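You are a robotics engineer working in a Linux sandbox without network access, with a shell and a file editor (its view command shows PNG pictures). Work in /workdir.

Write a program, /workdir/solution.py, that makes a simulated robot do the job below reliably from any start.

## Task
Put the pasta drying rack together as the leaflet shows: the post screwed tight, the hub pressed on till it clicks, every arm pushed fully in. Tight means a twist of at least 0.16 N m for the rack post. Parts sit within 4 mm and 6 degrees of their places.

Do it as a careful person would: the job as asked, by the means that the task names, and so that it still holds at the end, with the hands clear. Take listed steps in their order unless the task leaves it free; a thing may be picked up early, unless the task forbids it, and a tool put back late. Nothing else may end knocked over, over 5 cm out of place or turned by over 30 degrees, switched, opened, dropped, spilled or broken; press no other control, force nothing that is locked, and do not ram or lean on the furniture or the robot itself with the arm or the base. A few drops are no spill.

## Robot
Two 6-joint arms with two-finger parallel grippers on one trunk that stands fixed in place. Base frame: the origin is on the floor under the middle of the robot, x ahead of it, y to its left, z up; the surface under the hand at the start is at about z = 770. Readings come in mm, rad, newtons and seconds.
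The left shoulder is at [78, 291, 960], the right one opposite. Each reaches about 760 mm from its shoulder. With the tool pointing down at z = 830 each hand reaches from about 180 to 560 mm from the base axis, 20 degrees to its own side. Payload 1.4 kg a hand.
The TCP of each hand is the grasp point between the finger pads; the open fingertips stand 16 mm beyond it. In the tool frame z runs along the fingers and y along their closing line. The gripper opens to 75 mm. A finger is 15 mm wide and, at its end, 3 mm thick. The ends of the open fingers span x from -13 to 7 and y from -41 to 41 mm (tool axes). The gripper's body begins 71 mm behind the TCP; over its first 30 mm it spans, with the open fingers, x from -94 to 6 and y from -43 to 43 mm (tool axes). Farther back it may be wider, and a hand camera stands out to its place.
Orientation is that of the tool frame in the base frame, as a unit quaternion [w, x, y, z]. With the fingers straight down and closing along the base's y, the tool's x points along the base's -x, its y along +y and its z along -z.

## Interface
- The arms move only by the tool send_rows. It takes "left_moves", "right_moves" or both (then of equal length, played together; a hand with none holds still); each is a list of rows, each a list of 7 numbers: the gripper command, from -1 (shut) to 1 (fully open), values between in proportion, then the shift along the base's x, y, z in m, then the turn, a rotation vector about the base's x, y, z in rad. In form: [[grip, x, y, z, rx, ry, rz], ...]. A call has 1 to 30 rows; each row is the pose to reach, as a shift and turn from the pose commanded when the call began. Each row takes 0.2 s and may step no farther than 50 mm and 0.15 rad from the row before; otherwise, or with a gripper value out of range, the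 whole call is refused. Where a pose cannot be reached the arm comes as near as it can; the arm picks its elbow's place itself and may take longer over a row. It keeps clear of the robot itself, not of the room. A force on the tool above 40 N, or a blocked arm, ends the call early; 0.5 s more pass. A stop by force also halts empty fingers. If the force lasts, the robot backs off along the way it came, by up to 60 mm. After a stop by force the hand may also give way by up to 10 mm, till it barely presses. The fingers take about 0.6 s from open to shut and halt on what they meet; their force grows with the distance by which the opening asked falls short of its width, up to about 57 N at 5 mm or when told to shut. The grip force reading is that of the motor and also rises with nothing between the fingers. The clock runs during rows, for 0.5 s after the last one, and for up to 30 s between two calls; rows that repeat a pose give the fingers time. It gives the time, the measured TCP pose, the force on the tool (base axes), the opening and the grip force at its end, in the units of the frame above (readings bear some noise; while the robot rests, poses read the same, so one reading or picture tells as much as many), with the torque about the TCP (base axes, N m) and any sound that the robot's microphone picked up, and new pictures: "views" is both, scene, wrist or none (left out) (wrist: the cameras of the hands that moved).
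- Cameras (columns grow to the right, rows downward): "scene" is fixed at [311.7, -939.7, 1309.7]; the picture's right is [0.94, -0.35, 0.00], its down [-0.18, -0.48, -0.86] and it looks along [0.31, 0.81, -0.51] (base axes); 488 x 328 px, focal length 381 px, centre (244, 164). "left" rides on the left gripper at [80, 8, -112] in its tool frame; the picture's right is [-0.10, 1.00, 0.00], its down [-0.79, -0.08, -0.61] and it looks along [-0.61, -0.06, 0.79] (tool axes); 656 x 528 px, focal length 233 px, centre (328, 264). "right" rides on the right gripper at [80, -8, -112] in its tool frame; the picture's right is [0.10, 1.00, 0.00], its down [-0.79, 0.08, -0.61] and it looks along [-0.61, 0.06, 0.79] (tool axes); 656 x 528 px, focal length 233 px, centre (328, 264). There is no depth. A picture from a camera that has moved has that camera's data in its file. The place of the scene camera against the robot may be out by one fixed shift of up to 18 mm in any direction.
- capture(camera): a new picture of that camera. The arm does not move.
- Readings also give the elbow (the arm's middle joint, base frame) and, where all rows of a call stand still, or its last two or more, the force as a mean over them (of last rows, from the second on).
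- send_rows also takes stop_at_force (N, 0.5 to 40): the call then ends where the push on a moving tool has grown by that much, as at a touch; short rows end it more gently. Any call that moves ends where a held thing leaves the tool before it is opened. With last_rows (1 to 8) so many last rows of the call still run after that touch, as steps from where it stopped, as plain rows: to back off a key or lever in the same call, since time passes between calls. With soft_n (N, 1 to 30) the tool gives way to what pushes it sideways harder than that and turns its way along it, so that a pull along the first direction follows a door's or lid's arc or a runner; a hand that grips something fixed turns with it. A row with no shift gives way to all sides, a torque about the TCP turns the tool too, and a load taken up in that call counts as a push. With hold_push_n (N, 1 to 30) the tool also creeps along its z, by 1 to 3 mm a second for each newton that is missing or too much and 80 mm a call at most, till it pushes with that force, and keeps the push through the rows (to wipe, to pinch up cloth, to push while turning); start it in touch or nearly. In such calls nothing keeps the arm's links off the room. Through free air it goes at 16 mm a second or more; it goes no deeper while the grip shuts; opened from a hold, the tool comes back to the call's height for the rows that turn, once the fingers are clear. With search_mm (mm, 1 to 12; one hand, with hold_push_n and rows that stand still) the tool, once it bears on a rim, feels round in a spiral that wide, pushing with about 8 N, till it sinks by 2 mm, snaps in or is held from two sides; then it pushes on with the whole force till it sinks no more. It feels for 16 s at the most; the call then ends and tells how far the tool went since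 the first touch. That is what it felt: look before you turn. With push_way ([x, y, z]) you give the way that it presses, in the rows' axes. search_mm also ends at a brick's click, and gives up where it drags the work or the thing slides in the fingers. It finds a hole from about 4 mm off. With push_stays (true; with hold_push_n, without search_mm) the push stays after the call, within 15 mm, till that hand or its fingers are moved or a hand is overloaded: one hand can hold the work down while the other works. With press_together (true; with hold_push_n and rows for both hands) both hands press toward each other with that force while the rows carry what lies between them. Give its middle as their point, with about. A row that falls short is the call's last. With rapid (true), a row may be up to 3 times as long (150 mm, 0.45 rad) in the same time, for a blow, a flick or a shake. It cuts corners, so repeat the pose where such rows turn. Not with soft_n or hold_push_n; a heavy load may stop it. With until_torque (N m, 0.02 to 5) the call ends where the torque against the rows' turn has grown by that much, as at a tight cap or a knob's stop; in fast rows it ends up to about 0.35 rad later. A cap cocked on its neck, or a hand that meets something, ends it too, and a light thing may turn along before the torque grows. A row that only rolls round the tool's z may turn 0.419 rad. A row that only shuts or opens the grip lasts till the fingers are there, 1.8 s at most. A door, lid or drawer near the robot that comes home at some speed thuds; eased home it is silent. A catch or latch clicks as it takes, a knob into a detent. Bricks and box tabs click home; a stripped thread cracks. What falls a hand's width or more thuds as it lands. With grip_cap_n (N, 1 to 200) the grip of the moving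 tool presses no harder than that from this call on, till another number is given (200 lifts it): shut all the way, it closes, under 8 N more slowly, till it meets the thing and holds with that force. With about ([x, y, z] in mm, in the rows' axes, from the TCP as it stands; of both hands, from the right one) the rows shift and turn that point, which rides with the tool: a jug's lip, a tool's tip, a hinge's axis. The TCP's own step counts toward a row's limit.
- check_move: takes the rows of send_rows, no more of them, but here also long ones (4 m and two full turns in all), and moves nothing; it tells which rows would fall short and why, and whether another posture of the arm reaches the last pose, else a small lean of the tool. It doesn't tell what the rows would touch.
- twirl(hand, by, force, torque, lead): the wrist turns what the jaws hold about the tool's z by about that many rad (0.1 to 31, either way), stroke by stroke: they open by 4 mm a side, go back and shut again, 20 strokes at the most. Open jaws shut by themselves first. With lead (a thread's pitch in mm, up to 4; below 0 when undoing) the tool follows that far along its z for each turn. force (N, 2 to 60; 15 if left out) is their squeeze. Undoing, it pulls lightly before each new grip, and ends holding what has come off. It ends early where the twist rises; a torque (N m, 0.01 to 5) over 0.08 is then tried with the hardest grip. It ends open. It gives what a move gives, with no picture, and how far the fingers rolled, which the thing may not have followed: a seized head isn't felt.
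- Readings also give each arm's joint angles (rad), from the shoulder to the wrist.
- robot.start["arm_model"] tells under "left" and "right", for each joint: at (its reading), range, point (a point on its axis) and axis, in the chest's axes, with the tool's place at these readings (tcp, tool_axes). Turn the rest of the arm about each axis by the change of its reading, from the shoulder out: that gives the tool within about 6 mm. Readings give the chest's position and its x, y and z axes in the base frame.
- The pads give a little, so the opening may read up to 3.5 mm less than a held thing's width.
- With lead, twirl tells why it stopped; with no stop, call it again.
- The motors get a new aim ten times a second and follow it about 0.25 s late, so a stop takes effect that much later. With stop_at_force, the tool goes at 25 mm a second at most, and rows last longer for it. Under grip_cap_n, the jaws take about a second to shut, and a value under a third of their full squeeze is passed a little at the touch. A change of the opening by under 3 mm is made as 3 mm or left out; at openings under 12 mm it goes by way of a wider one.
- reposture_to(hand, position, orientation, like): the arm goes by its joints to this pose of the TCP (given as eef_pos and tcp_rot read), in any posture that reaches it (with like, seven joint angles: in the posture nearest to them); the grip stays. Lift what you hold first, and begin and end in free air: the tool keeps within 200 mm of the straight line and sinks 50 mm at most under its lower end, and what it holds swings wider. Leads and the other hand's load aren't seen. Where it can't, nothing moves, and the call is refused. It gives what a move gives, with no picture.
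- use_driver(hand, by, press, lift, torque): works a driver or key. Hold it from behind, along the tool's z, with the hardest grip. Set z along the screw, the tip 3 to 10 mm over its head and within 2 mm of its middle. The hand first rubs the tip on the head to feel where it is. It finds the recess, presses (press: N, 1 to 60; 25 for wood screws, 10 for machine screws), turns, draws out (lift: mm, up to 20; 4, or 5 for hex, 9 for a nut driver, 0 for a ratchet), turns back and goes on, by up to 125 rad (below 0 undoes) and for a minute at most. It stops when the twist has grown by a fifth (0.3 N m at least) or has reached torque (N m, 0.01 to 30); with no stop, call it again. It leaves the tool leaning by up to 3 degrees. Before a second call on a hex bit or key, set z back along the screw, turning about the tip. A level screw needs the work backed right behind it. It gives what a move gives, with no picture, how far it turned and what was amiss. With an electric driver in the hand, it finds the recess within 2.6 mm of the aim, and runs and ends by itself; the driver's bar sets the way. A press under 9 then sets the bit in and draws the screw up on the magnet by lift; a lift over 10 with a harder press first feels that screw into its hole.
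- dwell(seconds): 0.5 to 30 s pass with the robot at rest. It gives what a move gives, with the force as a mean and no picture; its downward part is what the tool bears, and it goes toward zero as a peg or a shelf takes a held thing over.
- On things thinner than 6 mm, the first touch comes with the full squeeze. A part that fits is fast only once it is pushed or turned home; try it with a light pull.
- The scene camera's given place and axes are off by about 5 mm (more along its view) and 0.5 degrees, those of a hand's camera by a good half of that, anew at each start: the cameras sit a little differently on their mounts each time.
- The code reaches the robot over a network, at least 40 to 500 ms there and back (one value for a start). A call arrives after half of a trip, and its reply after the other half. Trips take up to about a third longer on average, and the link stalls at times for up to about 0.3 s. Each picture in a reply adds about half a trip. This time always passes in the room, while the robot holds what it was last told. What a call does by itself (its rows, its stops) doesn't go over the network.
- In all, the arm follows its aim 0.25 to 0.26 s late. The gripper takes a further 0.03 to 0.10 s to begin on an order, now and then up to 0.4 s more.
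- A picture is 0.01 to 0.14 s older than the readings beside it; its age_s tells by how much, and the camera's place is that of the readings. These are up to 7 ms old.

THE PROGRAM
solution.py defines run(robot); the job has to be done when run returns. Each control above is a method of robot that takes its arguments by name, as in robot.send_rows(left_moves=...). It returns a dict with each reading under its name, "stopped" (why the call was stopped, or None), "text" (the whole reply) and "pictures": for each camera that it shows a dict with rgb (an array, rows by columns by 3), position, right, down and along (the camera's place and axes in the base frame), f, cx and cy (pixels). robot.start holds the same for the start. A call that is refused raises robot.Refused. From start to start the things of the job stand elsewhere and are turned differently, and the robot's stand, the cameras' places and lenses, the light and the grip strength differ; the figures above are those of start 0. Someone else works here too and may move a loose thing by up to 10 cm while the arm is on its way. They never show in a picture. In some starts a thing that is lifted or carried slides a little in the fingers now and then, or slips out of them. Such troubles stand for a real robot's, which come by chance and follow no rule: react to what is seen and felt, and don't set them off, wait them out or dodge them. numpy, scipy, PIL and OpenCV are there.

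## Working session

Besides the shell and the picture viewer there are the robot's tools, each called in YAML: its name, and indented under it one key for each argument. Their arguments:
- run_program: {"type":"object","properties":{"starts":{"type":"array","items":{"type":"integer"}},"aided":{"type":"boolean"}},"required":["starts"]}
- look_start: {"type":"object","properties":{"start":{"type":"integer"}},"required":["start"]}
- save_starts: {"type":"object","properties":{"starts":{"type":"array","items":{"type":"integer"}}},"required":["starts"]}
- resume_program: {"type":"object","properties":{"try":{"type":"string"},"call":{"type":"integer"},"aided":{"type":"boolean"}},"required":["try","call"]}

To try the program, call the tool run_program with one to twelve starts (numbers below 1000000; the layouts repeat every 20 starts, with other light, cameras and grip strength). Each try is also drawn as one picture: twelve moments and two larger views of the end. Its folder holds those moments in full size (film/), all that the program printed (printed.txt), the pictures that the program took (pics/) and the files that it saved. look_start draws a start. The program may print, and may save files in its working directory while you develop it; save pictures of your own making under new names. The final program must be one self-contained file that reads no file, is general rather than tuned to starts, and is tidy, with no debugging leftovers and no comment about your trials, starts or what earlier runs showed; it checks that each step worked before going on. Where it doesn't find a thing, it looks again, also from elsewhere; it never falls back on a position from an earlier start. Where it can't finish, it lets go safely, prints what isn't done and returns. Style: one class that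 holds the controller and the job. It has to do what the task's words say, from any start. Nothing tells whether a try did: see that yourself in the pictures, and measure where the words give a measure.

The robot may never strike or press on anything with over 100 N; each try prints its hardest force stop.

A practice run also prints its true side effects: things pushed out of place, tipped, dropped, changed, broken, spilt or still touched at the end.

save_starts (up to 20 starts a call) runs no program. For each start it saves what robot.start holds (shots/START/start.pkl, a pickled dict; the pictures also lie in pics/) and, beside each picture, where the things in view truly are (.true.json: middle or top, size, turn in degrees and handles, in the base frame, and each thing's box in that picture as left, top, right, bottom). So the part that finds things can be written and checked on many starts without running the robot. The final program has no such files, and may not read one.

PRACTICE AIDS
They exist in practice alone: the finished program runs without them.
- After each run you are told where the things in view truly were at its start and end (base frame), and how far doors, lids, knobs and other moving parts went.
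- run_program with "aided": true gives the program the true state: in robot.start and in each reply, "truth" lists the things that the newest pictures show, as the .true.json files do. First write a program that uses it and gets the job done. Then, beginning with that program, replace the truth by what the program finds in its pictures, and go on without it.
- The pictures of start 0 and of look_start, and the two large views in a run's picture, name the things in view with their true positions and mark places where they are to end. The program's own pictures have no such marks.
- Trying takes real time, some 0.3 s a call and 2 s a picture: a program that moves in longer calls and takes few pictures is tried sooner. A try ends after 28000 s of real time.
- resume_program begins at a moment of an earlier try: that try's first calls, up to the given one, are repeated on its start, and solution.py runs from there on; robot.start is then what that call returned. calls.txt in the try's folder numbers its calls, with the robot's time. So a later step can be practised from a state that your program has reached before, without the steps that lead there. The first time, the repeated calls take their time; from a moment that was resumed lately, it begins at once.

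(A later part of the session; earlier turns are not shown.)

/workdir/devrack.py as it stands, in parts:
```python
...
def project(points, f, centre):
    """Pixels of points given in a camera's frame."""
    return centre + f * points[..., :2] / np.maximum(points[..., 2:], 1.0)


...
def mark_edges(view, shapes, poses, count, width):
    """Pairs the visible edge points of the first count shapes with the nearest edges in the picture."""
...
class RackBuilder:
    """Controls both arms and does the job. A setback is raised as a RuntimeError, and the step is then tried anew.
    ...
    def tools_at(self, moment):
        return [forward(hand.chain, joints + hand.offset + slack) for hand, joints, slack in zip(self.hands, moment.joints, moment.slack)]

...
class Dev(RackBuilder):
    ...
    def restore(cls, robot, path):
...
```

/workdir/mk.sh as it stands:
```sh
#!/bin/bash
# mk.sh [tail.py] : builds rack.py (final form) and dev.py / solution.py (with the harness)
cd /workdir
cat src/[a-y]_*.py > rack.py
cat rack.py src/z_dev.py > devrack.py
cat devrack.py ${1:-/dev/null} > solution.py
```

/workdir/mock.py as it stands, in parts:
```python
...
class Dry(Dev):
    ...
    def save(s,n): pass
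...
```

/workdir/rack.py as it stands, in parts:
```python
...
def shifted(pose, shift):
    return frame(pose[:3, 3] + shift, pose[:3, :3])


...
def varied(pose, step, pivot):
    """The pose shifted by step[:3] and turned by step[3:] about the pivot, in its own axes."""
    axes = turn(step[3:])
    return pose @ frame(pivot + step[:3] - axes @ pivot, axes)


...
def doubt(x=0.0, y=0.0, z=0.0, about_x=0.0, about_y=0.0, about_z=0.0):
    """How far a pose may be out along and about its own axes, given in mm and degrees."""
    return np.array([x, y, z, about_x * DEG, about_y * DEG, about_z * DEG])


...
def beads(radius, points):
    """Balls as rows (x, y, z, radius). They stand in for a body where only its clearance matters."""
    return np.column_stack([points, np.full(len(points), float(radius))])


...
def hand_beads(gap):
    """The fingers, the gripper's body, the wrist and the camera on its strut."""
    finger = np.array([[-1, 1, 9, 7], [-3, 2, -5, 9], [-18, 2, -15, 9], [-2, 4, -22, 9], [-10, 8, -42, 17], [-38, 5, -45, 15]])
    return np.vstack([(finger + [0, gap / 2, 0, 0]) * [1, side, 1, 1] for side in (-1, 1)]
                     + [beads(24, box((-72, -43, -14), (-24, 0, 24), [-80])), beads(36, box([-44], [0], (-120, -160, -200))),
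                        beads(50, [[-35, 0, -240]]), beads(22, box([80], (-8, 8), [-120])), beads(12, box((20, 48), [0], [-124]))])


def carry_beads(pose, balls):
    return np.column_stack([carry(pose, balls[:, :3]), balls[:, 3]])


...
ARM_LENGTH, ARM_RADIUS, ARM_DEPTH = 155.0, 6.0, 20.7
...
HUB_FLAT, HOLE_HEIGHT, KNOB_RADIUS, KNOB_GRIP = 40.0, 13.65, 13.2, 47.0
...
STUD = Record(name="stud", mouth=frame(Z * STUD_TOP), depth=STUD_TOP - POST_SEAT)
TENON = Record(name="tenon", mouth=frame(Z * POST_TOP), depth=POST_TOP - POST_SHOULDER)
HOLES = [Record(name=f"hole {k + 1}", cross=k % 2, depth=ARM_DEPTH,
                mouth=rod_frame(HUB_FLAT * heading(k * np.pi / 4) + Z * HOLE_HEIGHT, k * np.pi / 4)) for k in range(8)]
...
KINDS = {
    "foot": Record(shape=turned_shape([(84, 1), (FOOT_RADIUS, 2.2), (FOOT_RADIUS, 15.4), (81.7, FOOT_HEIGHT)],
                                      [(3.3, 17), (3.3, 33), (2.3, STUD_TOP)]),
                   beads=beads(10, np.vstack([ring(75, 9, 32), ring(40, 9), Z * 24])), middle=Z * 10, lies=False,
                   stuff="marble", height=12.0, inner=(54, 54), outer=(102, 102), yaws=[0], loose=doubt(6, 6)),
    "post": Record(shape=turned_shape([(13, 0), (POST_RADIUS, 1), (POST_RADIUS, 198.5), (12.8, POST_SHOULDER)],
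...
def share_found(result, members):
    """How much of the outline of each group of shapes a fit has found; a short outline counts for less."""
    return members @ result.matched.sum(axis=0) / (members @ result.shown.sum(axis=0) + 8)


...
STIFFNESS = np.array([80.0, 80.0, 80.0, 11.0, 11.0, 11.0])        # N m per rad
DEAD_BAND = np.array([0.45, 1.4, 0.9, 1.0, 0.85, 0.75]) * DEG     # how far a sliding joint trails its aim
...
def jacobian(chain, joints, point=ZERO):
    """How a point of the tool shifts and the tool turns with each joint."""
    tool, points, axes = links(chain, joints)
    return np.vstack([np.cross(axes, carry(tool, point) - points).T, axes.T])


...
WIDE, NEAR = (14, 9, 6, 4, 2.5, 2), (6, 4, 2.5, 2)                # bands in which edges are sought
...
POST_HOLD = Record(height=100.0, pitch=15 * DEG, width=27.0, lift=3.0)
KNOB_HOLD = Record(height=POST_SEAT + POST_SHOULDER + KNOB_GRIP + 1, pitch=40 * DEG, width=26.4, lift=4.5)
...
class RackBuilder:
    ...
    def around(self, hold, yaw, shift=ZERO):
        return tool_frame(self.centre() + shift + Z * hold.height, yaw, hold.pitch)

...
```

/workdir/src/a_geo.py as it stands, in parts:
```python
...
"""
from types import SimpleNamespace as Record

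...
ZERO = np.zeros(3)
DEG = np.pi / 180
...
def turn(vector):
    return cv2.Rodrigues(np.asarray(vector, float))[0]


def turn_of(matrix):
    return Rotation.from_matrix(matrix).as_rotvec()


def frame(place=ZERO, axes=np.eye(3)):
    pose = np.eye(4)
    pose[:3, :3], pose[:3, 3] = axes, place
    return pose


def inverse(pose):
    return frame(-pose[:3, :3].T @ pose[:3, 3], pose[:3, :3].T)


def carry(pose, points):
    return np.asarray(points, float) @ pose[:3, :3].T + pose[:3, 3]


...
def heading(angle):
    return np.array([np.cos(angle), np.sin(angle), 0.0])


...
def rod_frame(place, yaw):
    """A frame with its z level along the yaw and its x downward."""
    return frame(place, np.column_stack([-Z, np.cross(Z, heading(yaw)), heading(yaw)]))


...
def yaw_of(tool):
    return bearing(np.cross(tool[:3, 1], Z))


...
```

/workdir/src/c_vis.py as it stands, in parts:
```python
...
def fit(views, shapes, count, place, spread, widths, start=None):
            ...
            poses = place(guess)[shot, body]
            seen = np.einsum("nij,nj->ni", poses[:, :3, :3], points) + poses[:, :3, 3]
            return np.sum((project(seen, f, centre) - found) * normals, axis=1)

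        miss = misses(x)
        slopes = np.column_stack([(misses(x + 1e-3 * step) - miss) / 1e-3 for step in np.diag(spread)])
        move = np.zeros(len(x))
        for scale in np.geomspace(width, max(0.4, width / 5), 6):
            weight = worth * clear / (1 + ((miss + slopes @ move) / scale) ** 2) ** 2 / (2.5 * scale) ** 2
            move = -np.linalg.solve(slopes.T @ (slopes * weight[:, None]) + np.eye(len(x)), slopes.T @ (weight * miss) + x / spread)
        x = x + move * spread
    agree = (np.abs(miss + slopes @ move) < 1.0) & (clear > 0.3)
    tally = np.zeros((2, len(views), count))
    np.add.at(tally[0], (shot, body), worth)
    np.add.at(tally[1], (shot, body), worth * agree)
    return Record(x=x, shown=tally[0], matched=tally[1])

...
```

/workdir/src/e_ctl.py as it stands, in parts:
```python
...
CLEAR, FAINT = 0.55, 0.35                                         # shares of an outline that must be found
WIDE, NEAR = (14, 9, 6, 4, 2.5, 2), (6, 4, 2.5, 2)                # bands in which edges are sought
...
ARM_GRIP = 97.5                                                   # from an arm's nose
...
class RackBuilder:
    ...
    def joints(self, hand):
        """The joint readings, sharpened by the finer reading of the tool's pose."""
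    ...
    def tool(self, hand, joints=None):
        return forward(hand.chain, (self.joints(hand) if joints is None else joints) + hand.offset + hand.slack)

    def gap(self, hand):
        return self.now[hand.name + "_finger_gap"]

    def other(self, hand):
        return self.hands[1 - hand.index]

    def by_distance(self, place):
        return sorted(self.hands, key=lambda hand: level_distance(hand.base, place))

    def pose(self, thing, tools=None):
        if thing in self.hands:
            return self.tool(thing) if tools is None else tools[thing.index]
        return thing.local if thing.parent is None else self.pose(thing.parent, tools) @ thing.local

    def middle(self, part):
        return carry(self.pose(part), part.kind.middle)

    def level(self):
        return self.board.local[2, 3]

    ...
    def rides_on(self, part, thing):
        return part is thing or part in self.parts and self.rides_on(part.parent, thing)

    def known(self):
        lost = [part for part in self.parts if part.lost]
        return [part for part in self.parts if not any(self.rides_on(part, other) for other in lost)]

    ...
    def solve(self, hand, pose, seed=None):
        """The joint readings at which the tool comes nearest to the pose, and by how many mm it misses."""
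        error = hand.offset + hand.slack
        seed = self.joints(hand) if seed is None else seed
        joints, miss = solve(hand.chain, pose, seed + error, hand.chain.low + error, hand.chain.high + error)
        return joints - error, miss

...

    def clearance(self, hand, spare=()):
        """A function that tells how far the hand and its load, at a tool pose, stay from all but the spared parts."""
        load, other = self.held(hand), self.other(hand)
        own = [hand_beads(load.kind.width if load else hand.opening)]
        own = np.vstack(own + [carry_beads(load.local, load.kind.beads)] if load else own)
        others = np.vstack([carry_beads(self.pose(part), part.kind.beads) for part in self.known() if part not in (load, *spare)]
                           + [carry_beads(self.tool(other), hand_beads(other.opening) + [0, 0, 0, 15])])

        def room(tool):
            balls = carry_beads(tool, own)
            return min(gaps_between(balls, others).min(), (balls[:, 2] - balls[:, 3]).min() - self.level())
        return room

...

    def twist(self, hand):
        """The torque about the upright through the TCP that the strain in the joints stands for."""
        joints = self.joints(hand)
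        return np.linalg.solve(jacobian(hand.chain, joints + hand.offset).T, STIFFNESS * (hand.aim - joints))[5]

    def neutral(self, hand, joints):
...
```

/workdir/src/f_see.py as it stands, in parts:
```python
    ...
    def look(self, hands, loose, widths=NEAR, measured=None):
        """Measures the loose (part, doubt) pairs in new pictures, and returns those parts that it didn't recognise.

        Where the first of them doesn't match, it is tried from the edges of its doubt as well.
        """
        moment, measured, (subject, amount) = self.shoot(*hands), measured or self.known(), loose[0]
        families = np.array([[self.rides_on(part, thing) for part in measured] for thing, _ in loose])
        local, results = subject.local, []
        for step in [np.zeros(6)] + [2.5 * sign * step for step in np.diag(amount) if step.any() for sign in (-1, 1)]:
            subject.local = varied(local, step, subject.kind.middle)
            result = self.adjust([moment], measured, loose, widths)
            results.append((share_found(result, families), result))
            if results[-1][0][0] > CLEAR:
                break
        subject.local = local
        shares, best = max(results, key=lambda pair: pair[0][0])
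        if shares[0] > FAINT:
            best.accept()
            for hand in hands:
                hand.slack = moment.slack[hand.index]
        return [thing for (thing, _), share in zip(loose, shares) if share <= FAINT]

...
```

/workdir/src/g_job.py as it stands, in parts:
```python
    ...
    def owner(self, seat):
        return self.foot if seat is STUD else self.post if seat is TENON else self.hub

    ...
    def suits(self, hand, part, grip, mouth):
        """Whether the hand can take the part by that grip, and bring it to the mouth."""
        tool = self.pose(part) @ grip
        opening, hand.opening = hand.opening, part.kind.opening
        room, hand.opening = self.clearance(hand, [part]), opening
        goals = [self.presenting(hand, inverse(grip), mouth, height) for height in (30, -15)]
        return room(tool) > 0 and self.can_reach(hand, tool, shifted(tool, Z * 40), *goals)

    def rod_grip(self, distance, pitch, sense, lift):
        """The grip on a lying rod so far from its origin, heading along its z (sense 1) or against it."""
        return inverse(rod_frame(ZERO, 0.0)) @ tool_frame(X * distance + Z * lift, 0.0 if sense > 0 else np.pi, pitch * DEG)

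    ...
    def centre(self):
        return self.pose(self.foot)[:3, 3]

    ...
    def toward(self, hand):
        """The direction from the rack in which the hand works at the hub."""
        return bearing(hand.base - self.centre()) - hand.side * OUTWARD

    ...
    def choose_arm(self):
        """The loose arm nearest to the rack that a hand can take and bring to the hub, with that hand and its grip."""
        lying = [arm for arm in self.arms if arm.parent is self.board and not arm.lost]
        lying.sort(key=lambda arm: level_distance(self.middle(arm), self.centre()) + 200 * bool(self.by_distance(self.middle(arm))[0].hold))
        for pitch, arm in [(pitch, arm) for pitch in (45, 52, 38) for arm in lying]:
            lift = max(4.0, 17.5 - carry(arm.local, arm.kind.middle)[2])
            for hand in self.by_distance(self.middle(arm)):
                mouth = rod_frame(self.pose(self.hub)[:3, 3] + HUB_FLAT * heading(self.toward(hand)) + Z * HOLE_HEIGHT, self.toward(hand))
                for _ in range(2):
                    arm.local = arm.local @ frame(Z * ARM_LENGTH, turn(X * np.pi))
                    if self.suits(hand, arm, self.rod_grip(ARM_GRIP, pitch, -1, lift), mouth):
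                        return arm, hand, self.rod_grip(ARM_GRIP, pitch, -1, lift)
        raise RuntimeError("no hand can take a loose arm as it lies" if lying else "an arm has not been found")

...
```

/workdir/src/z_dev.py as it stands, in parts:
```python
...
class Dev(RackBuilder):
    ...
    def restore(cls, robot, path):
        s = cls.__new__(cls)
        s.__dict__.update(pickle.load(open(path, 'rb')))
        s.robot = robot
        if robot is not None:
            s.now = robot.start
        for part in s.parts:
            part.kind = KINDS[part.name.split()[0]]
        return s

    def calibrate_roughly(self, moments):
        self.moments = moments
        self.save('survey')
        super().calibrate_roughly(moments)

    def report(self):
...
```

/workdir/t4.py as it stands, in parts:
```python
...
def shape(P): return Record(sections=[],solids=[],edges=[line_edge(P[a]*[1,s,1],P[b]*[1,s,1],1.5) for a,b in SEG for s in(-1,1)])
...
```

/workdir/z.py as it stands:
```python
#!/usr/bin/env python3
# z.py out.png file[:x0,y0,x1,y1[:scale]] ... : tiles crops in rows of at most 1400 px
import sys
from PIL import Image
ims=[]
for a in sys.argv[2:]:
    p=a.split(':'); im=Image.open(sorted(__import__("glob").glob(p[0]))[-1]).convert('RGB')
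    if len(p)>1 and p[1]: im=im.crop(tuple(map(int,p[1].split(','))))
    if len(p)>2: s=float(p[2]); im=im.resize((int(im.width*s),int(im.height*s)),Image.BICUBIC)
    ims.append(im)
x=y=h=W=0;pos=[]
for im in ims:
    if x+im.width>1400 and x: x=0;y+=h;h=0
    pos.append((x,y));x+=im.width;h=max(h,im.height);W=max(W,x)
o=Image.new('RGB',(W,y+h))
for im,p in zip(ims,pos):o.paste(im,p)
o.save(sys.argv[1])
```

```bash
cd /workdir; df -h . | tail -1; python3 - <<'E'
p='src/e_ctl.py'; s=open(p).read()
s=s.replace('''stay from all but the spared parts."""''','''stay from all but the spared things."""''')
s=s.replace('''                           + [carry_beads(self.tool(other), hand_beads(other.opening) + [0, 0, 0, 15])])''','''                           + [carry_beads(self.tool(other), hand_beads(other.opening) + [0, 0, 0, 15])] * (other not in spare)
                           + [beads(0, [hand.base])])''')
s=s.replace("def clearance(self, hand, spare=()):","def clearance(self, hand, spare=(), opening=None):").replace("load.kind.width if load else hand.opening)]","load.kind.width if load else opening or hand.opening)]")
open(p,'w').write(s)
p='src/g_job.py'; s=open(p).read()
s=s.replace('''        tool = self.pose(part) @ grip
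        opening, hand.opening = hand.opening, part.kind.opening
        room, hand.opening = self.clearance(hand, [part]), opening
''','''        tool, room = self.pose(part) @ grip, self.clearance(hand, [part, self.other(hand)], part.kind.opening)
''')
s=s.replace('''        for pitch, arm in [(pitch, arm) for pitch in (45, 52, 38) for arm in lying]:
            lift = max(4.0, 17.5 - carry(arm.local, arm.kind.middle)[2])
            for hand in self.by_distance(self.middle(arm)):
                mouth = rod_frame(self.pose(self.hub)[:3, 3] + HUB_FLAT * heading(self.toward(hand)) + Z * HOLE_HEIGHT, self.toward(hand))
                for _ in range(2):
                    arm.local = arm.local @ frame(Z * ARM_LENGTH, turn(X * np.pi))
                    if self.suits(hand, arm, self.rod_grip(ARM_GRIP, pitch, -1, lift), mouth):
                        return arm, hand, self.rod_grip(ARM_GRIP, pitch, -1, lift)
''','''        for rank, pitch, arm in product((0, 1), (45, 52, 38), lying):
            hand = self.by_distance(self.middle(arm))[rank]
            grip = self.rod_grip(ARM_GRIP, pitch, -1, max(4.0, 17.5 - self.middle(arm)[2] + self.level()))
            mouth = frame(self.pose(self.hub)[:3, 3], turn(Z * self.toward(hand))) @ HOLES[0].mouth
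            for _ in range(2):
                arm.local = arm.local @ frame(Z * ARM_LENGTH, turn(X * np.pi))
                if self.suits(hand, arm, grip, mouth):
                    return arm, hand, grip
''')
open(p,'w').write(s)
p='src/a_geo.py'; s=open(p).read()
s=s.replace("from types import","from itertools import product\nfrom types import")
open(p,'w').write(s)
p='src/z_dev.py'; s=open(p).read()
s=s.replace("        super().calibrate_roughly(moments)\n","        del self.moments\n        super().calibrate_roughly(moments)\n")
s+='''
    def adjust(self, moments, measured, loose, *a, **k):
        r = super().adjust(moments, measured, loose, *a, **k)
        self.fits.append((r, measured))
        return r

    fits = []

    def shoot(self, *hands):
        m = super().shoot(*hands)
        if self.pending:
            self.spec = self.pending
            self.pending = None
            self.save(f'l{self.n:04d}')
        return m

    pending = None

    def look(self, hands, loose, widths=NEAR, measured=None):
        self.pending = (hands, loose, widths, measured)
        before = [self.pose(p) for p, _ in loose]
        locs = [p.local for p, _ in loose]
        del self.fits[:]
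        out = super().look(hands, loose, widths, measured)
        txt = ''
        for (p, _), l0 in list(zip(loose, locs))[:3]:
            sh = max(share_found(r, np.array([self.rides_on(q, p) for q in m])) for r, m in self.fits)
            d = inverse(l0) @ p.local
            txt += f' {p.name}:{sh:.2f} {np.r_[carry(d, p.kind.middle) - p.kind.middle, turn_of(d[:3, :3]) / DEG].round(1)}'
            if p.seat is not None and p.parent is not self.board and self.owner(p.seat) in self.known():
                q = inverse(self.mouth(p.seat)) @ self.pose(p)
                txt += f' AT {q[:3, 3].round(1)} tilt {(q[:2, 2] / DEG).round(1)}'
        print(f'  [{self.n}] look', ''.join(h.name[0] for h in hands), f'x{len(self.fits)}', txt, 'slack', [round(float(np.abs(h.slack).max() / DEG), 1) for h in hands], 'LOST' if out else '')
        return out

    def land(self, hand, goal, way, beyond=0.0):
        super().land(hand, goal, way, beyond)
        print(f'  [{self.n}] land', hand.name[0], (self.tool(hand)[:3, 3] - goal[:3, 3] - way * beyond).round(1))

    def push(self, hand, forces):
        out = []
        try:
            for f, d in zip(forces, super().push(hand, forces)):
                out.append(f'{f}:{d:.1f}')
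                yield d
        finally:
            print(f'  [{self.n}] push', ' '.join(out))

    def stroke(self, hand, yaw, shift=ZERO):
        y0, c0 = yaw_of(self.tool(hand)), self.centre()
        tw = super().stroke(hand, yaw, shift)
        print(f'  [{self.n}] stroke {hand.name[0]} {y0 / DEG:.0f}->{yaw / DEG:.0f} got {yaw_of(self.tool(hand)) / DEG:.0f} twist {tw:.2f} shift {shift[:2].round()} moved {(self.centre() - c0)[:2].round()} gap {self.gap(hand)}')
        return tw
'''
open(p,'w').write(s)
E
cat > tmp/t_full.py <<'E'

MOST_SETBACKS = 2

def run(robot):
    Dev(robot).run()
E
./mk.sh tmp/t_full.py; python3 mock.py 2>&1 | grep -v "^  \[" | tail -30
```

```text
/dev/vda        252G  3.0G   79G   4% /
== survey call 0 t 0.0 rack None
level 779.0 offsets [array([0., 0., 0., 0., 0., 0.]), array([0., 0., 0., 0., 0., 0.])]
f:638,-140,789 p:549,-327,800 h:510,32,799 a:520,-526,793 a:520,-481,793 a:520,-436,793 a:520,-391,793 a:520,109,793 a:520,154,793 a:520,199,793 a:520,244,793
== stand_post call 2 t 1.5 rack [ 638. -140.  779.]
== screw_post call 25 t 52.0 rack [ 638. -140.  779.]
== seat_hub call 101 t 247.9 rack [ 638. -140.  779.]
== place_rack call 145 t 348.1 rack [ 489. -148.  779.]
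== fit_arm call 164 t 395.6 rack [489. -52. 779.]
== fit_arm call 200 t 461.6 rack [489. -52. 779.]
== fit_arm call 240 t 534.4 rack [489. -52. 779.]
== fit_arm call 280 t 607.4 rack [489. -52. 779.]
== fit_arm call 320 t 680.4 rack [489. -52. 779.]
== fit_arm call 360 t 754.6 rack [489. -52. 779.]
== fit_arm call 400 t 829.2 rack [489. -52. 779.]
== fit_arm call 440 t 904.2 rack [489. -52. 779.]
== inspect call 480 t 979.2 rack [489. -52. 779.]
The rack is put together.
sim 996.4000000000017 pics 136 calls 488 cpu 13.633817434310913
```

run_program:
  starts: [1]

```text
start 1: the program ran to its end; ended at 197 s after 72 calls; force stops 0; side effects: none; picture: runs/028_start1/film.png
truly, at the start (base frame, mm): rack arm middle [520.0, 109.0, 793.0], turned -90.0 degrees; rack arm middle [520.0, -391.0, 793.0], turned -90.0 degrees; rack arm middle [520.0, 154.0, 793.0], turned -90.0 degrees; rack arm middle [520.0, -436.0, 793.0], turned -90.0 degrees; rack arm middle [520.0, 199.0, 793.0], turned -90.0 degrees; rack arm middle [520.0, -481.0, 793.0], turned -90.0 degrees; rack arm middle [520.0, 244.0, 793.0], turned -90.0 degrees; rack arm middle [520.0, -526.0, 793.0], turned -90.0 degrees; rack post middle [553.0, -327.0, 801.0], turned -90.0 degrees; rack hub middle [510.0, 32.0, 806.0], turned -90.0 degrees; tea towel middle [514.0, 450.0, 771.0], its own corners [[719.0, 292.0, 771.0], [721.0, 593.0, 771.0], [318.0, 602.0, 771.0], [316.0, 300.0, 771.0]], 100% lying open
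truly, at the end (base frame, mm): rack arm middle [520.0, 109.0, 793.0], turned -90.0 degrees; rack arm middle [520.0, -391.0, 793.0], turned -90.0 degrees; rack arm middle [520.0, 154.0, 793.0], turned -90.0 degrees; rack arm middle [520.0, -436.0, 793.0], turned -90.0 degrees; rack arm middle [520.0, 199.0, 793.0], turned -90.0 degrees; rack arm middle [520.0, -481.0, 793.0], turned -90.0 degrees; rack arm middle [520.0, 244.0, 793.0], turned -90.0 degrees; rack arm middle [520.0, -526.0, 793.0], turned -90.0 degrees; rack post middle [639.0, -145.0, 911.0], turned 44.0 degrees; rack hub middle [510.0, 32.0, 806.0], turned -90.0 degrees; tea towel middle [514.0, 450.0, 771.0], its own corners [[719.0, 292.0, 771.0], [721.0, 593.0, 771.0], [318.0, 602.0, 771.0], [316.0, 300.0, 771.0]], 100% lying open; green work board middle [570.0, -140.0, 783.0], turned -90.0 degrees
== survey call 0 t 0.0 rack None
level 780.5 offsets [array([-1.79, -0.15,  0.78,  1.6 , -1.14, -1.07]), array([ 1.54, -0.14, -0.01, -0.9 ,  1.13,  2.74])]
f:640,-127,791 p:555,-316,801 h:508,43,800 a:513,255,793 a:514,210,794 a:515,165,794 a:516,120,794 a:528,-381,793 a:529,-426,793 a:530,-471,793 a:531,-518,791
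== stand_post call 16 t 37.7 rack [ 639.72 -126.61  780.5 ]
  [19] look r x1  post:0.94 [-0.3 -0.3 -0.1 -0.1  0.3 -0. ] slack [0.3] 
  [20] land r [-1.1 -0.4 -1.5]
  [21] look r x1  post:0.92 [ 0.   0.1 -0.   0.   0.  -0. ] slack [0.3] 
  [22] land r [1.1 0.2 1.3]
  [25] look r x1  post:0.87 [-0.1  0.3 -0.1 -0.  -0.1  0. ] slack [0.5] 
  [28] look lr x1  post:0.92 [ 1.   0.1  0.1 -0.   0.1 -0. ] AT [-0.4  0.1 26.8] tilt [ 1.  -0.2] foot:0.89 [-0.4 -0.2  0.   0.   0.   0. ] slack [0.3, 0.1] 
  [29] land r [ 0.  -2.  -1.6]
  [30] land r [ 0.2  1.1 -0.1]
  [31] look lr x1  post:0.89 [ 0.1  0.  -0.   0.  -0.1  0. ] AT [0.6 0.1 5.5] tilt [0.1 0.2] foot:0.86 [-0. -0.  0.  0.  0. -0.] slack [0.3, 0.3] 
  [32] land r [-0.2  0.8  0. ]
  [35] push 1:2.5 2:3.0 3:5.2
  [37] push 2:5.4 3:5.8
  [39] look lr x1  post:0.90 [ 0.1  0.   0.  -0.   0.  -0. ] AT [-0.5  0.4 -5. ] tilt [0.3 0.1] foot:0.88 [-0.  -0.1  0.   0.   0.  -0. ] slack [0.4, 0.2] 
== screw_post call 40 t 99.2 rack [ 639.5 -127.1  780.5]
  [43] look r x1  foot:0.85 [-0.   0.4  0.   0.   0.   0. ] slack [0.4] 
  [46] stroke r 82->-43 got -44 twist 1.61 shift [0. 0.] moved [-1. -5.] gap 26.7
  [50] look l x1  foot:0.86 [-3.2  1.4  0.   0.   0.   0. ] post:0.74 [0.  0.  0.1 0.  0.  0. ] AT [ 0.   0.  -5.4] tilt [0. 0.] slack [0.4] 
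    ['screw_post:1259'] call 50
Setback: the post is not yet down on the foot.
== screw_post call 54 t 144.8 rack [ 639.69 -129.15  780.5 ]
  [57] look r x1  foot:0.91 [ 0.2 -0.6  0.   0.   0.   0. ] slack [0.4] 
  [60] look r x1  foot:0.85 [0.9 0.  0.  0.  0.  0. ] slack [0.4] 
  [61] land r [-0.3 -0.2 -3.4]
  [64] stroke r 81->-44 got -43 twist 2.01 shift [0. 0.] moved [-0. -1.] gap 27.1
  [68] look l x1  foot:0.89 [-1.3 -2.5  0.   0.   0.   0. ] post:0.79 [ 0.   0.  -0.1  0.   0.   0. ] AT [ 0.   0.  -5.9] tilt [0. 0.] slack [0.4] 
    ['screw_post:1259'] call 68
Setback: the post is not yet down on the foot.
Not fitted: post, hub, arm 1, arm 2, arm 3, arm 4, arm 5, arm 6, arm 7, arm 8.
```

```bash
cd /workdir; cat > lk.py <<'E'
"""lk.py run call [crop-radius] : redo a look offline and draw the fitted edges"""
import sys,glob
from devrack import *
from PIL import Image
def load(run,call):
    f=glob.glob(f'/workdir/runs/{run}*/l{int(call):04d}.snap')[0]
    s=Dev.restore(None,f); s.save=lambda n:0; s.play=lambda *a,**k:0
    return s
def draw(s,hands,parts,focus=None,rad=90,S=3,dots=True):
    m=RackBuilder.shoot(s,*hands); tools=s.tools_at(m); ims=[]
    for h,v in m.views:
        back=inverse(tools[h.index]@h.mount); allp=parts+[p for p in s.known() if p not in parts]
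        poses=back@np.array([s.pose(p,tools) for p in allp]+tools)
        body,pts,found,n,clear,w=mark_edges(v,[p.kind.shape for p in allp]+m.grippers,poses,len(parts),2)
        uv=project(np.einsum('nij,nj->ni',poses[body,:3,:3],pts)+poses[body,:3,3],v.f,v.centre)
        ok=(np.abs(np.sum((uv-found)*n,1))<1)&(clear>.3)
        im=cv2.resize(s.now['pictures'][h.name]['rgb'].astype(np.uint8),None,fx=S,fy=S,interpolation=cv2.INTER_CUBIC)
        if dots:
          for p,g in zip(uv,ok): cv2.circle(im,tuple(((p+0.5)*S*16-8).astype(int).tolist()),14,(0,0,255) if g else (255,0,0),-1,cv2.LINE_AA,4)
        if focus is not None:
            c=np.clip(project(carry(back,focus),v.f,v.centre),rad,v.size-rad); im=im[int((c[1]-rad)*S):int((c[1]+rad)*S),int((c[0]-rad)*S):int((c[0]+rad)*S)]
        ims.append(im)
    return ims
def tile(ims,out='tmp/a.png',W=1400):
    x=y=h=w=0;pos=[]
    for im in ims:
        if x+im.shape[1]>W and x: x=0;y+=h;h=0
        pos.append((x,y));x+=im.shape[1];h=max(h,im.shape[0]);w=max(w,x)
    o=Image.new('RGB',(w,y+h))
    for im,p in zip(ims,pos):o.paste(Image.fromarray(im),p)
    o.save(out)
if __name__=='__main__':
    ims=[]; rad=int(sys.argv[2])
    for a in sys.argv[3:]:
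        s=load(sys.argv[1],a); s.n=int(a); hands,loose,widths,measured=s.spec
        loose=[(next(q for q in s.parts if q.name==p.name),d) for p,d in loose]
        s.look(hands,loose,widths,measured); p=loose[-1][0] if loose[-1][0] is not s.foot else loose[0][0]
        focus=s.pose(p)[:3,3] if p.seat else s.middle(p)
        if p is s.foot and s.hub.parent is s.post: focus=s.middle(s.hub)
        ims+=draw(s,hands,measured or s.known(),focus if rad else None,rad,max(1,round(230/rad)) if rad else 1)
    tile(ims)
E
python3 lk.py 028 60 31 39 68; tail -3 runs/028_start1/calls.txt
```

```text
  [31] look lr x1  post:0.89 [ 0.1  0.  -0.   0.  -0.1  0. ] AT [ -30.4 -212.6    6.1] tilt [0.1 0.1] foot:0.86 [-0. -0.  0.  0.  0. -0.] slack [0.3, 0.3] 
  [39] look lr x1  post:0.90 [ 0.1  0.   0.  -0.   0.  -0. ] AT [ -31.4 -212.1   -4.5] tilt [ 0.3 -0. ] foot:0.88 [-0.  -0.1  0.   0.   0.  -0. ] slack [0.4, 0.2] 
  [68] look l x1  foot:0.89 [-1.3 -2.5  0.   0.   0.   0. ] post:0.79 [ 0.   0.  -0.1  0.   0.   0. ] AT [ -32.1 -216.1   -5.3] tilt [0. 0.] slack [0.4] 
70 189.6 s send_rows
71 191.9 s send_rows
72 196.7 s send_rows
```

View /workdir/tmp/a.png

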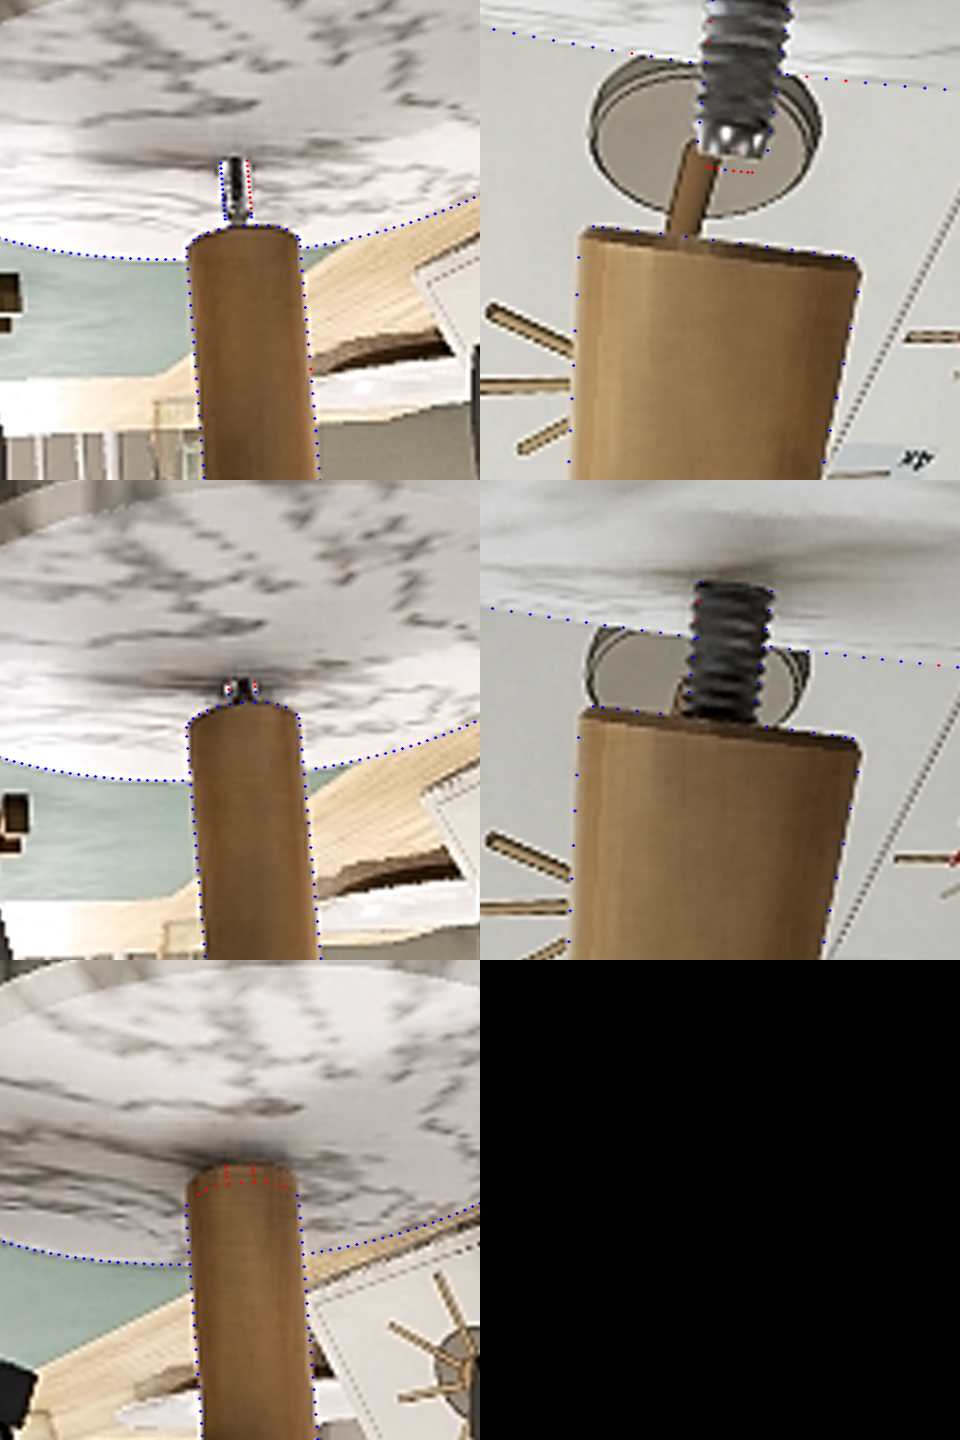

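```bash
cd /workdir; python3 - <<'E'
p='src/z_dev.py'; s=open(p).read()
s=s.replace('''            part.kind = KINDS[part.name.split()[0]]
''','''            part.kind = KINDS[part.name.split()[0]]
            part.seat = part.seat and next(x for x in [STUD, TENON] + HOLES if x.name == part.seat.name)
        for hand in s.hands:
            hand.hold = hand.hold and (POST_HOLD if hand.hold.height < 200 else KNOB_HOLD)
''')
open(p,'w').write(s)
E
./mk.sh tmp/t_full.py; ls runs/028_start1/pics | tr '\n' ' '; python3 z.py tmp/a.png "runs/028_start1/pics/*39_left.png:130,0,530,260" "runs/028_start1/pics/*50_left.png:130,0,530,260" "runs/028_start1/pics/*68_left.png:130,0,530,260" "runs/028_start1/pics/*43_right.png" "runs/028_start1/pics/*60_right.png"
```

```text
000_left.json 000_left.png 000_right.json 000_right.png 000_scene.json 000_scene.png 005_left.json 005_left.png 007_left.json 007_left.png 010_left.json 010_left.png 014_right.json 014_right.png 017_right.json 017_right.png 019_right.json 019_right.png 025_right.json 025_right.png 028_right.json 028_right.png 033_right.json 033_right.png 038_left.json 038_left.png 038_right.json 038_right.png 042_left.json 042_left.png 042_right.json 042_right.png 052_left.json 052_left.png 052_right.json 052_right.png 057_right.json 057_right.png 067_left.json 067_left.png 076_right.json 076_right.png 080_right.json 080_right.png 090_left.json 090_left.png Traceback (most recent call last):
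  File "/workdir/z.py", line 7, in <module>
    p=a.split(':'); im=Image.open(sorted(__import__("glob").glob(p[0]))[-1]).convert('RGB')
                                  ~~~~~~~~~~~~~~~~~~~~~~~~~~~~~~~~~~~~~^^^^
IndexError: list index out of range
```

```bash
cd /workdir; P=runs/028_start1/pics; python3 z.py tmp/a.png "$P/052_left.png:100,0,560,260" "$P/067_left.png:100,0,560,260" "$P/090_left.png:100,0,560,260" "$P/057_right.png" "$P/080_right.png"
```

```text
(no output)
```

View /workdir/tmp/a.png

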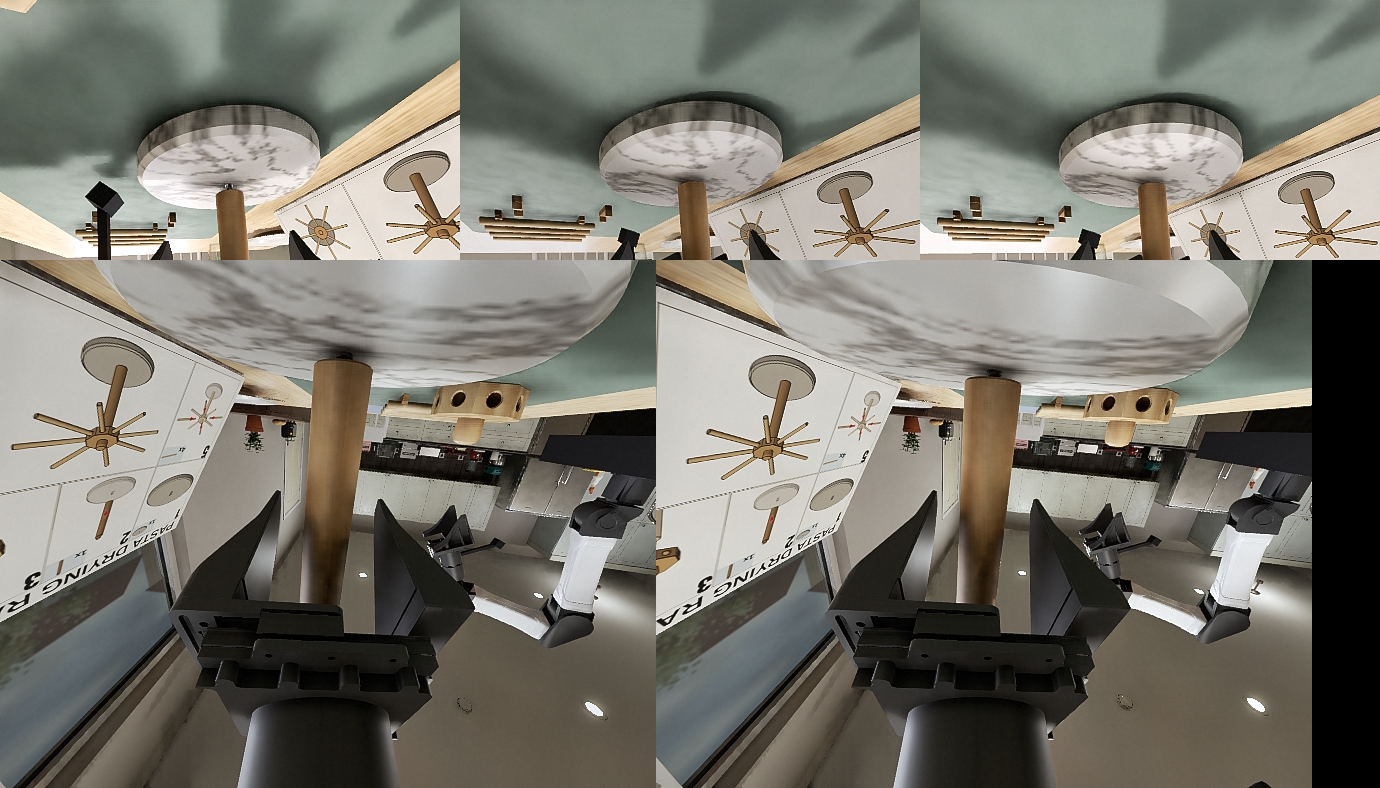

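```bash
cd /workdir; cat > tmp/a.py <<'E'
import sys; sys.path.insert(0,'/workdir')
from lk import *
s=load('028',68); hands,loose,widths,measured=s.spec
m=RackBuilder.shoot(s,*hands)
l0=s.post.local
for z in (0,-2,-4,-6):
  for d in (2,5):
    s.post.local=shifted(l0,Z*z)
    r=s.adjust([m],s.known(),[(s.foot,doubt(5,5)),(s.post,doubt(z=d))],WIDE); print(z,d,l0[2,3]+z,r.x[-3:],r.matched[0,:2],r.shown[0,:2])
E
python3 tmp/a.py
```

```text
0 2 28.242498111395733 [-1.32 -2.48 -0.1 ] [128.57  76.84] [132.19  89.76]
0 5 28.242498111395733 [-1.3  -2.49 -4.38] [128.57  86.81] [129.54  93.81]
-2 2 26.242498111395733 [-1.31 -2.48 -0.02] [128.57  77.85] [130.43  91.78]
-2 5 26.242498111395733 [-1.31 -2.48 -2.43] [128.57  86.81] [129.55  93.81]
-4 2 24.242498111395733 [-1.31 -2.49 -0.41] [128.57  87.81] [129.55  93.81]
-4 5 24.242498111395733 [-1.32 -2.47 -0.47] [128.58  86.81] [129.55  92.81]
-6 2 22.242498111395733 [-1.31 -2.47  1.38] [128.58  87.81] [129.55  93.81]
-6 5 22.242498111395733 [-1.31 -2.48  1.49] [128.57  86.81] [129.55  92.81]
```

```bash
cd /workdir; python3 - <<'E'
p='src/c_vis.py'; s=open(p).read()
s=s.replace("/ scale) ** 2) ** 2 / (2.5 * scale) ** 2","/ scale) ** 2) ** 2 / (0.7 + 0.75 * scale) ** 2")
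open(p,'w').write(s)
p='src/e_ctl.py'; s=open(p).read()
s=s.replace('''        return np.linalg.solve(jacobian(hand.chain, joints + hand.offset).T, STIFFNESS * (hand.aim - joints))[5]
''','''        likely = np.array([0.004, 0.004, 0.004, 0.3, 0.3, 2.0])
        slopes = jacobian(hand.chain, joints + hand.offset).T * likely / (STIFFNESS * DEAD_BAND)[:, None]
        return likely[5] * np.linalg.solve(slopes.T @ slopes + np.eye(6), slopes.T @ ((hand.aim - joints) / DEAD_BAND))[5]
''')
open(p,'w').write(s)
p='src/f_see.py'; s=open(p).read()
a=s.index('        Where the first of them'); b=s.index('        if shares[0] > FAINT')
s=s[:a]+'''        The first of them is also tried from the edges of its doubt: always along its axis, which only its ends show,
        and in the other ways until it matches.
        """
        moment, measured, (subject, amount) = self.shoot(*hands), measured or self.known(), loose[0]
        families = np.array([[self.rides_on(part, thing) for part in measured] for thing, _ in loose])
        steps = [2.5 * sign * step for step in np.diag(amount)[[2, 5, 4, 3, 0, 1]] if step.any() for sign in (-1, 1)]
        local, best = subject.local, self.adjust([moment], measured, loose, widths)
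        shares = share_found(best, families)
        for step in steps:
            if step[2] or shares[0] < CLEAR:
                subject.local = varied(local, step, subject.kind.middle)
                result = self.adjust([moment], measured, loose, widths)
                if share_found(result, families)[0] > shares[0] + 0.015:
                    best, shares = result, share_found(result, families)
        subject.local = local
'''+s[b:]
open(p,'w').write(s)
p='src/z_dev.py'; s=open(p).read()
s+='''
    def twist(self, hand):
        self.strained = (hand.aim - self.joints(hand)) / DEG
        return super().twist(hand)
'''
s=s.replace("gap {self.gap(hand)}')","gap {self.gap(hand)} strain {getattr(self, \"strained\", ZERO).round(1)}')")
open(p,'w').write(s)
E
./mk.sh tmp/t_full.py; python3 lk.py 028 60 19 25 28 31 39 43 68; python3 - <<'E'
import sys; sys.path.insert(0,'/workdir')
from lk import *
s=load('028',43); R=s.hands[1]
for yaw in (-30,-44,-47):
  q=s.solve(R,s.around(POST_HOLD,yaw*DEG))[0]; s.joints=lambda h,q=q:q
  for st in ([0.05,1.5,-0.95,0.72,1.85,-0.59],[0.14,1.97,-1.06,-1.28,2.13,-0.75],[0.25,1.8,-1.3,0.23,6.88,-0.23],[0.36,2.09,-0.36,-1.49,8.04,-0.8]):
    R.aim=q+np.array(st)*DEG; print(yaw,q/DEG,round(s.twist(R),2))
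E
```

```text
  [19] look r x3  post:0.94 [-0.4 -0.3 -0.1 -0.1  0.3 -0. ] slack [0.3] 
  [25] look r x3  post:0.87 [-0.1  0.3 -0.1 -0.  -0.1  0. ] slack [0.5] 
  [28] look lr x3  post:0.92 [ 1.5  0.2  0.1 -0.   0.1 -0. ] AT [-0.5 -0.3 26.7] tilt [ 1.  -0.3] foot:0.89 [-0.  -0.1  0.   0.   0.   0. ] slack [0.3, 0.2] 
  [31] look lr x3  post:0.89 [ 0.1  0.  -0.   0.  -0.1  0. ] AT [0.6 0.1 5.5] tilt [0.  0.2] foot:0.86 [-0.  0.  0.  0.  0. -0.] slack [0.3, 0.3] 
  [39] look lr x3  post:0.90 [ 0.1  0.   0.  -0.   0.  -0. ] AT [-0.6  0.3 -5. ] tilt [0.3 0.1] foot:0.89 [-0.  -0.1  0.   0.   0.  -0. ] slack [0.4, 0.2] 
  [43] look r x1  foot:0.85 [-0.   0.5  0.   0.   0.   0. ] slack [0.4] 
  [68] look l x1  foot:0.94 [-1.3 -2.6  0.   0.   0.   0. ] post:0.86 [ 0.   0.  -3.7  0.   0.   0. ] AT [ 0.   0.  -9.5] tilt [0. 0.] slack [0.4] 
-30 [ 27.29  51.95  81.1  -14.94 144.56  20.33] -0.34
-30 [ 27.29  51.95  81.1  -14.94 144.56  20.33] -0.36
-30 [ 27.29  51.95  81.1  -14.94 144.56  20.33] -1.32
-30 [ 27.29  51.95  81.1  -14.94 144.56  20.33] -1.36
-44 [ 28.86  61.43  58.17  16.   157.31  39.96] -0.28
-44 [ 28.86  61.43  58.17  16.   157.31  39.96] -0.25
-44 [ 28.86  61.43  58.17  16.   157.31  39.96] -1.25
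-44 [ 28.86  61.43  58.17  16.   157.31  39.96] -1.29
-47 [ 29.05  65.53  48.84  27.6  159.46  46.76] -0.26
-47 [ 29.05  65.53  48.84  27.6  159.46  46.76] -0.19
-47 [ 29.05  65.53  48.84  27.6  159.46  46.76] -1.22
-47 [ 29.05  65.53  48.84  27.6  159.46  46.76] -1.24
```

```bash
cd /workdir && ls && wc -l src/*.py && cat mk.sh && cat tmp/t_full.py
```

```text
__pycache__
an1.py
an2.py
ctl.py
dbg.py
dev.py
devrack.py
exp.py
geo.py
kin.py
lk.py
mk.sh
mock.py
parts.py
pics
rack.py
runs
shots
solution.py
src
start0
t1.py
t2.py
t3.py
t4.py
t5.py
tmp
vis.py
z.py
  120 src/a_geo.py
  145 src/b_shapes.py
  175 src/c_vis.py
   59 src/d_arm.py
  290 src/e_ctl.py
  197 src/f_see.py
  480 src/g_job.py
  118 src/z_dev.py
 1584 total
#!/bin/bash
# mk.sh [tail.py] : builds rack.py (final form) and dev.py / solution.py (with the harness)
cd /workdir
cat src/[a-y]_*.py > rack.py
cat rack.py src/z_dev.py > devrack.py
cat devrack.py ${1:-/dev/null} > solution.py

MOST_SETBACKS = 2

def run(robot):
    Dev(robot).run()
```

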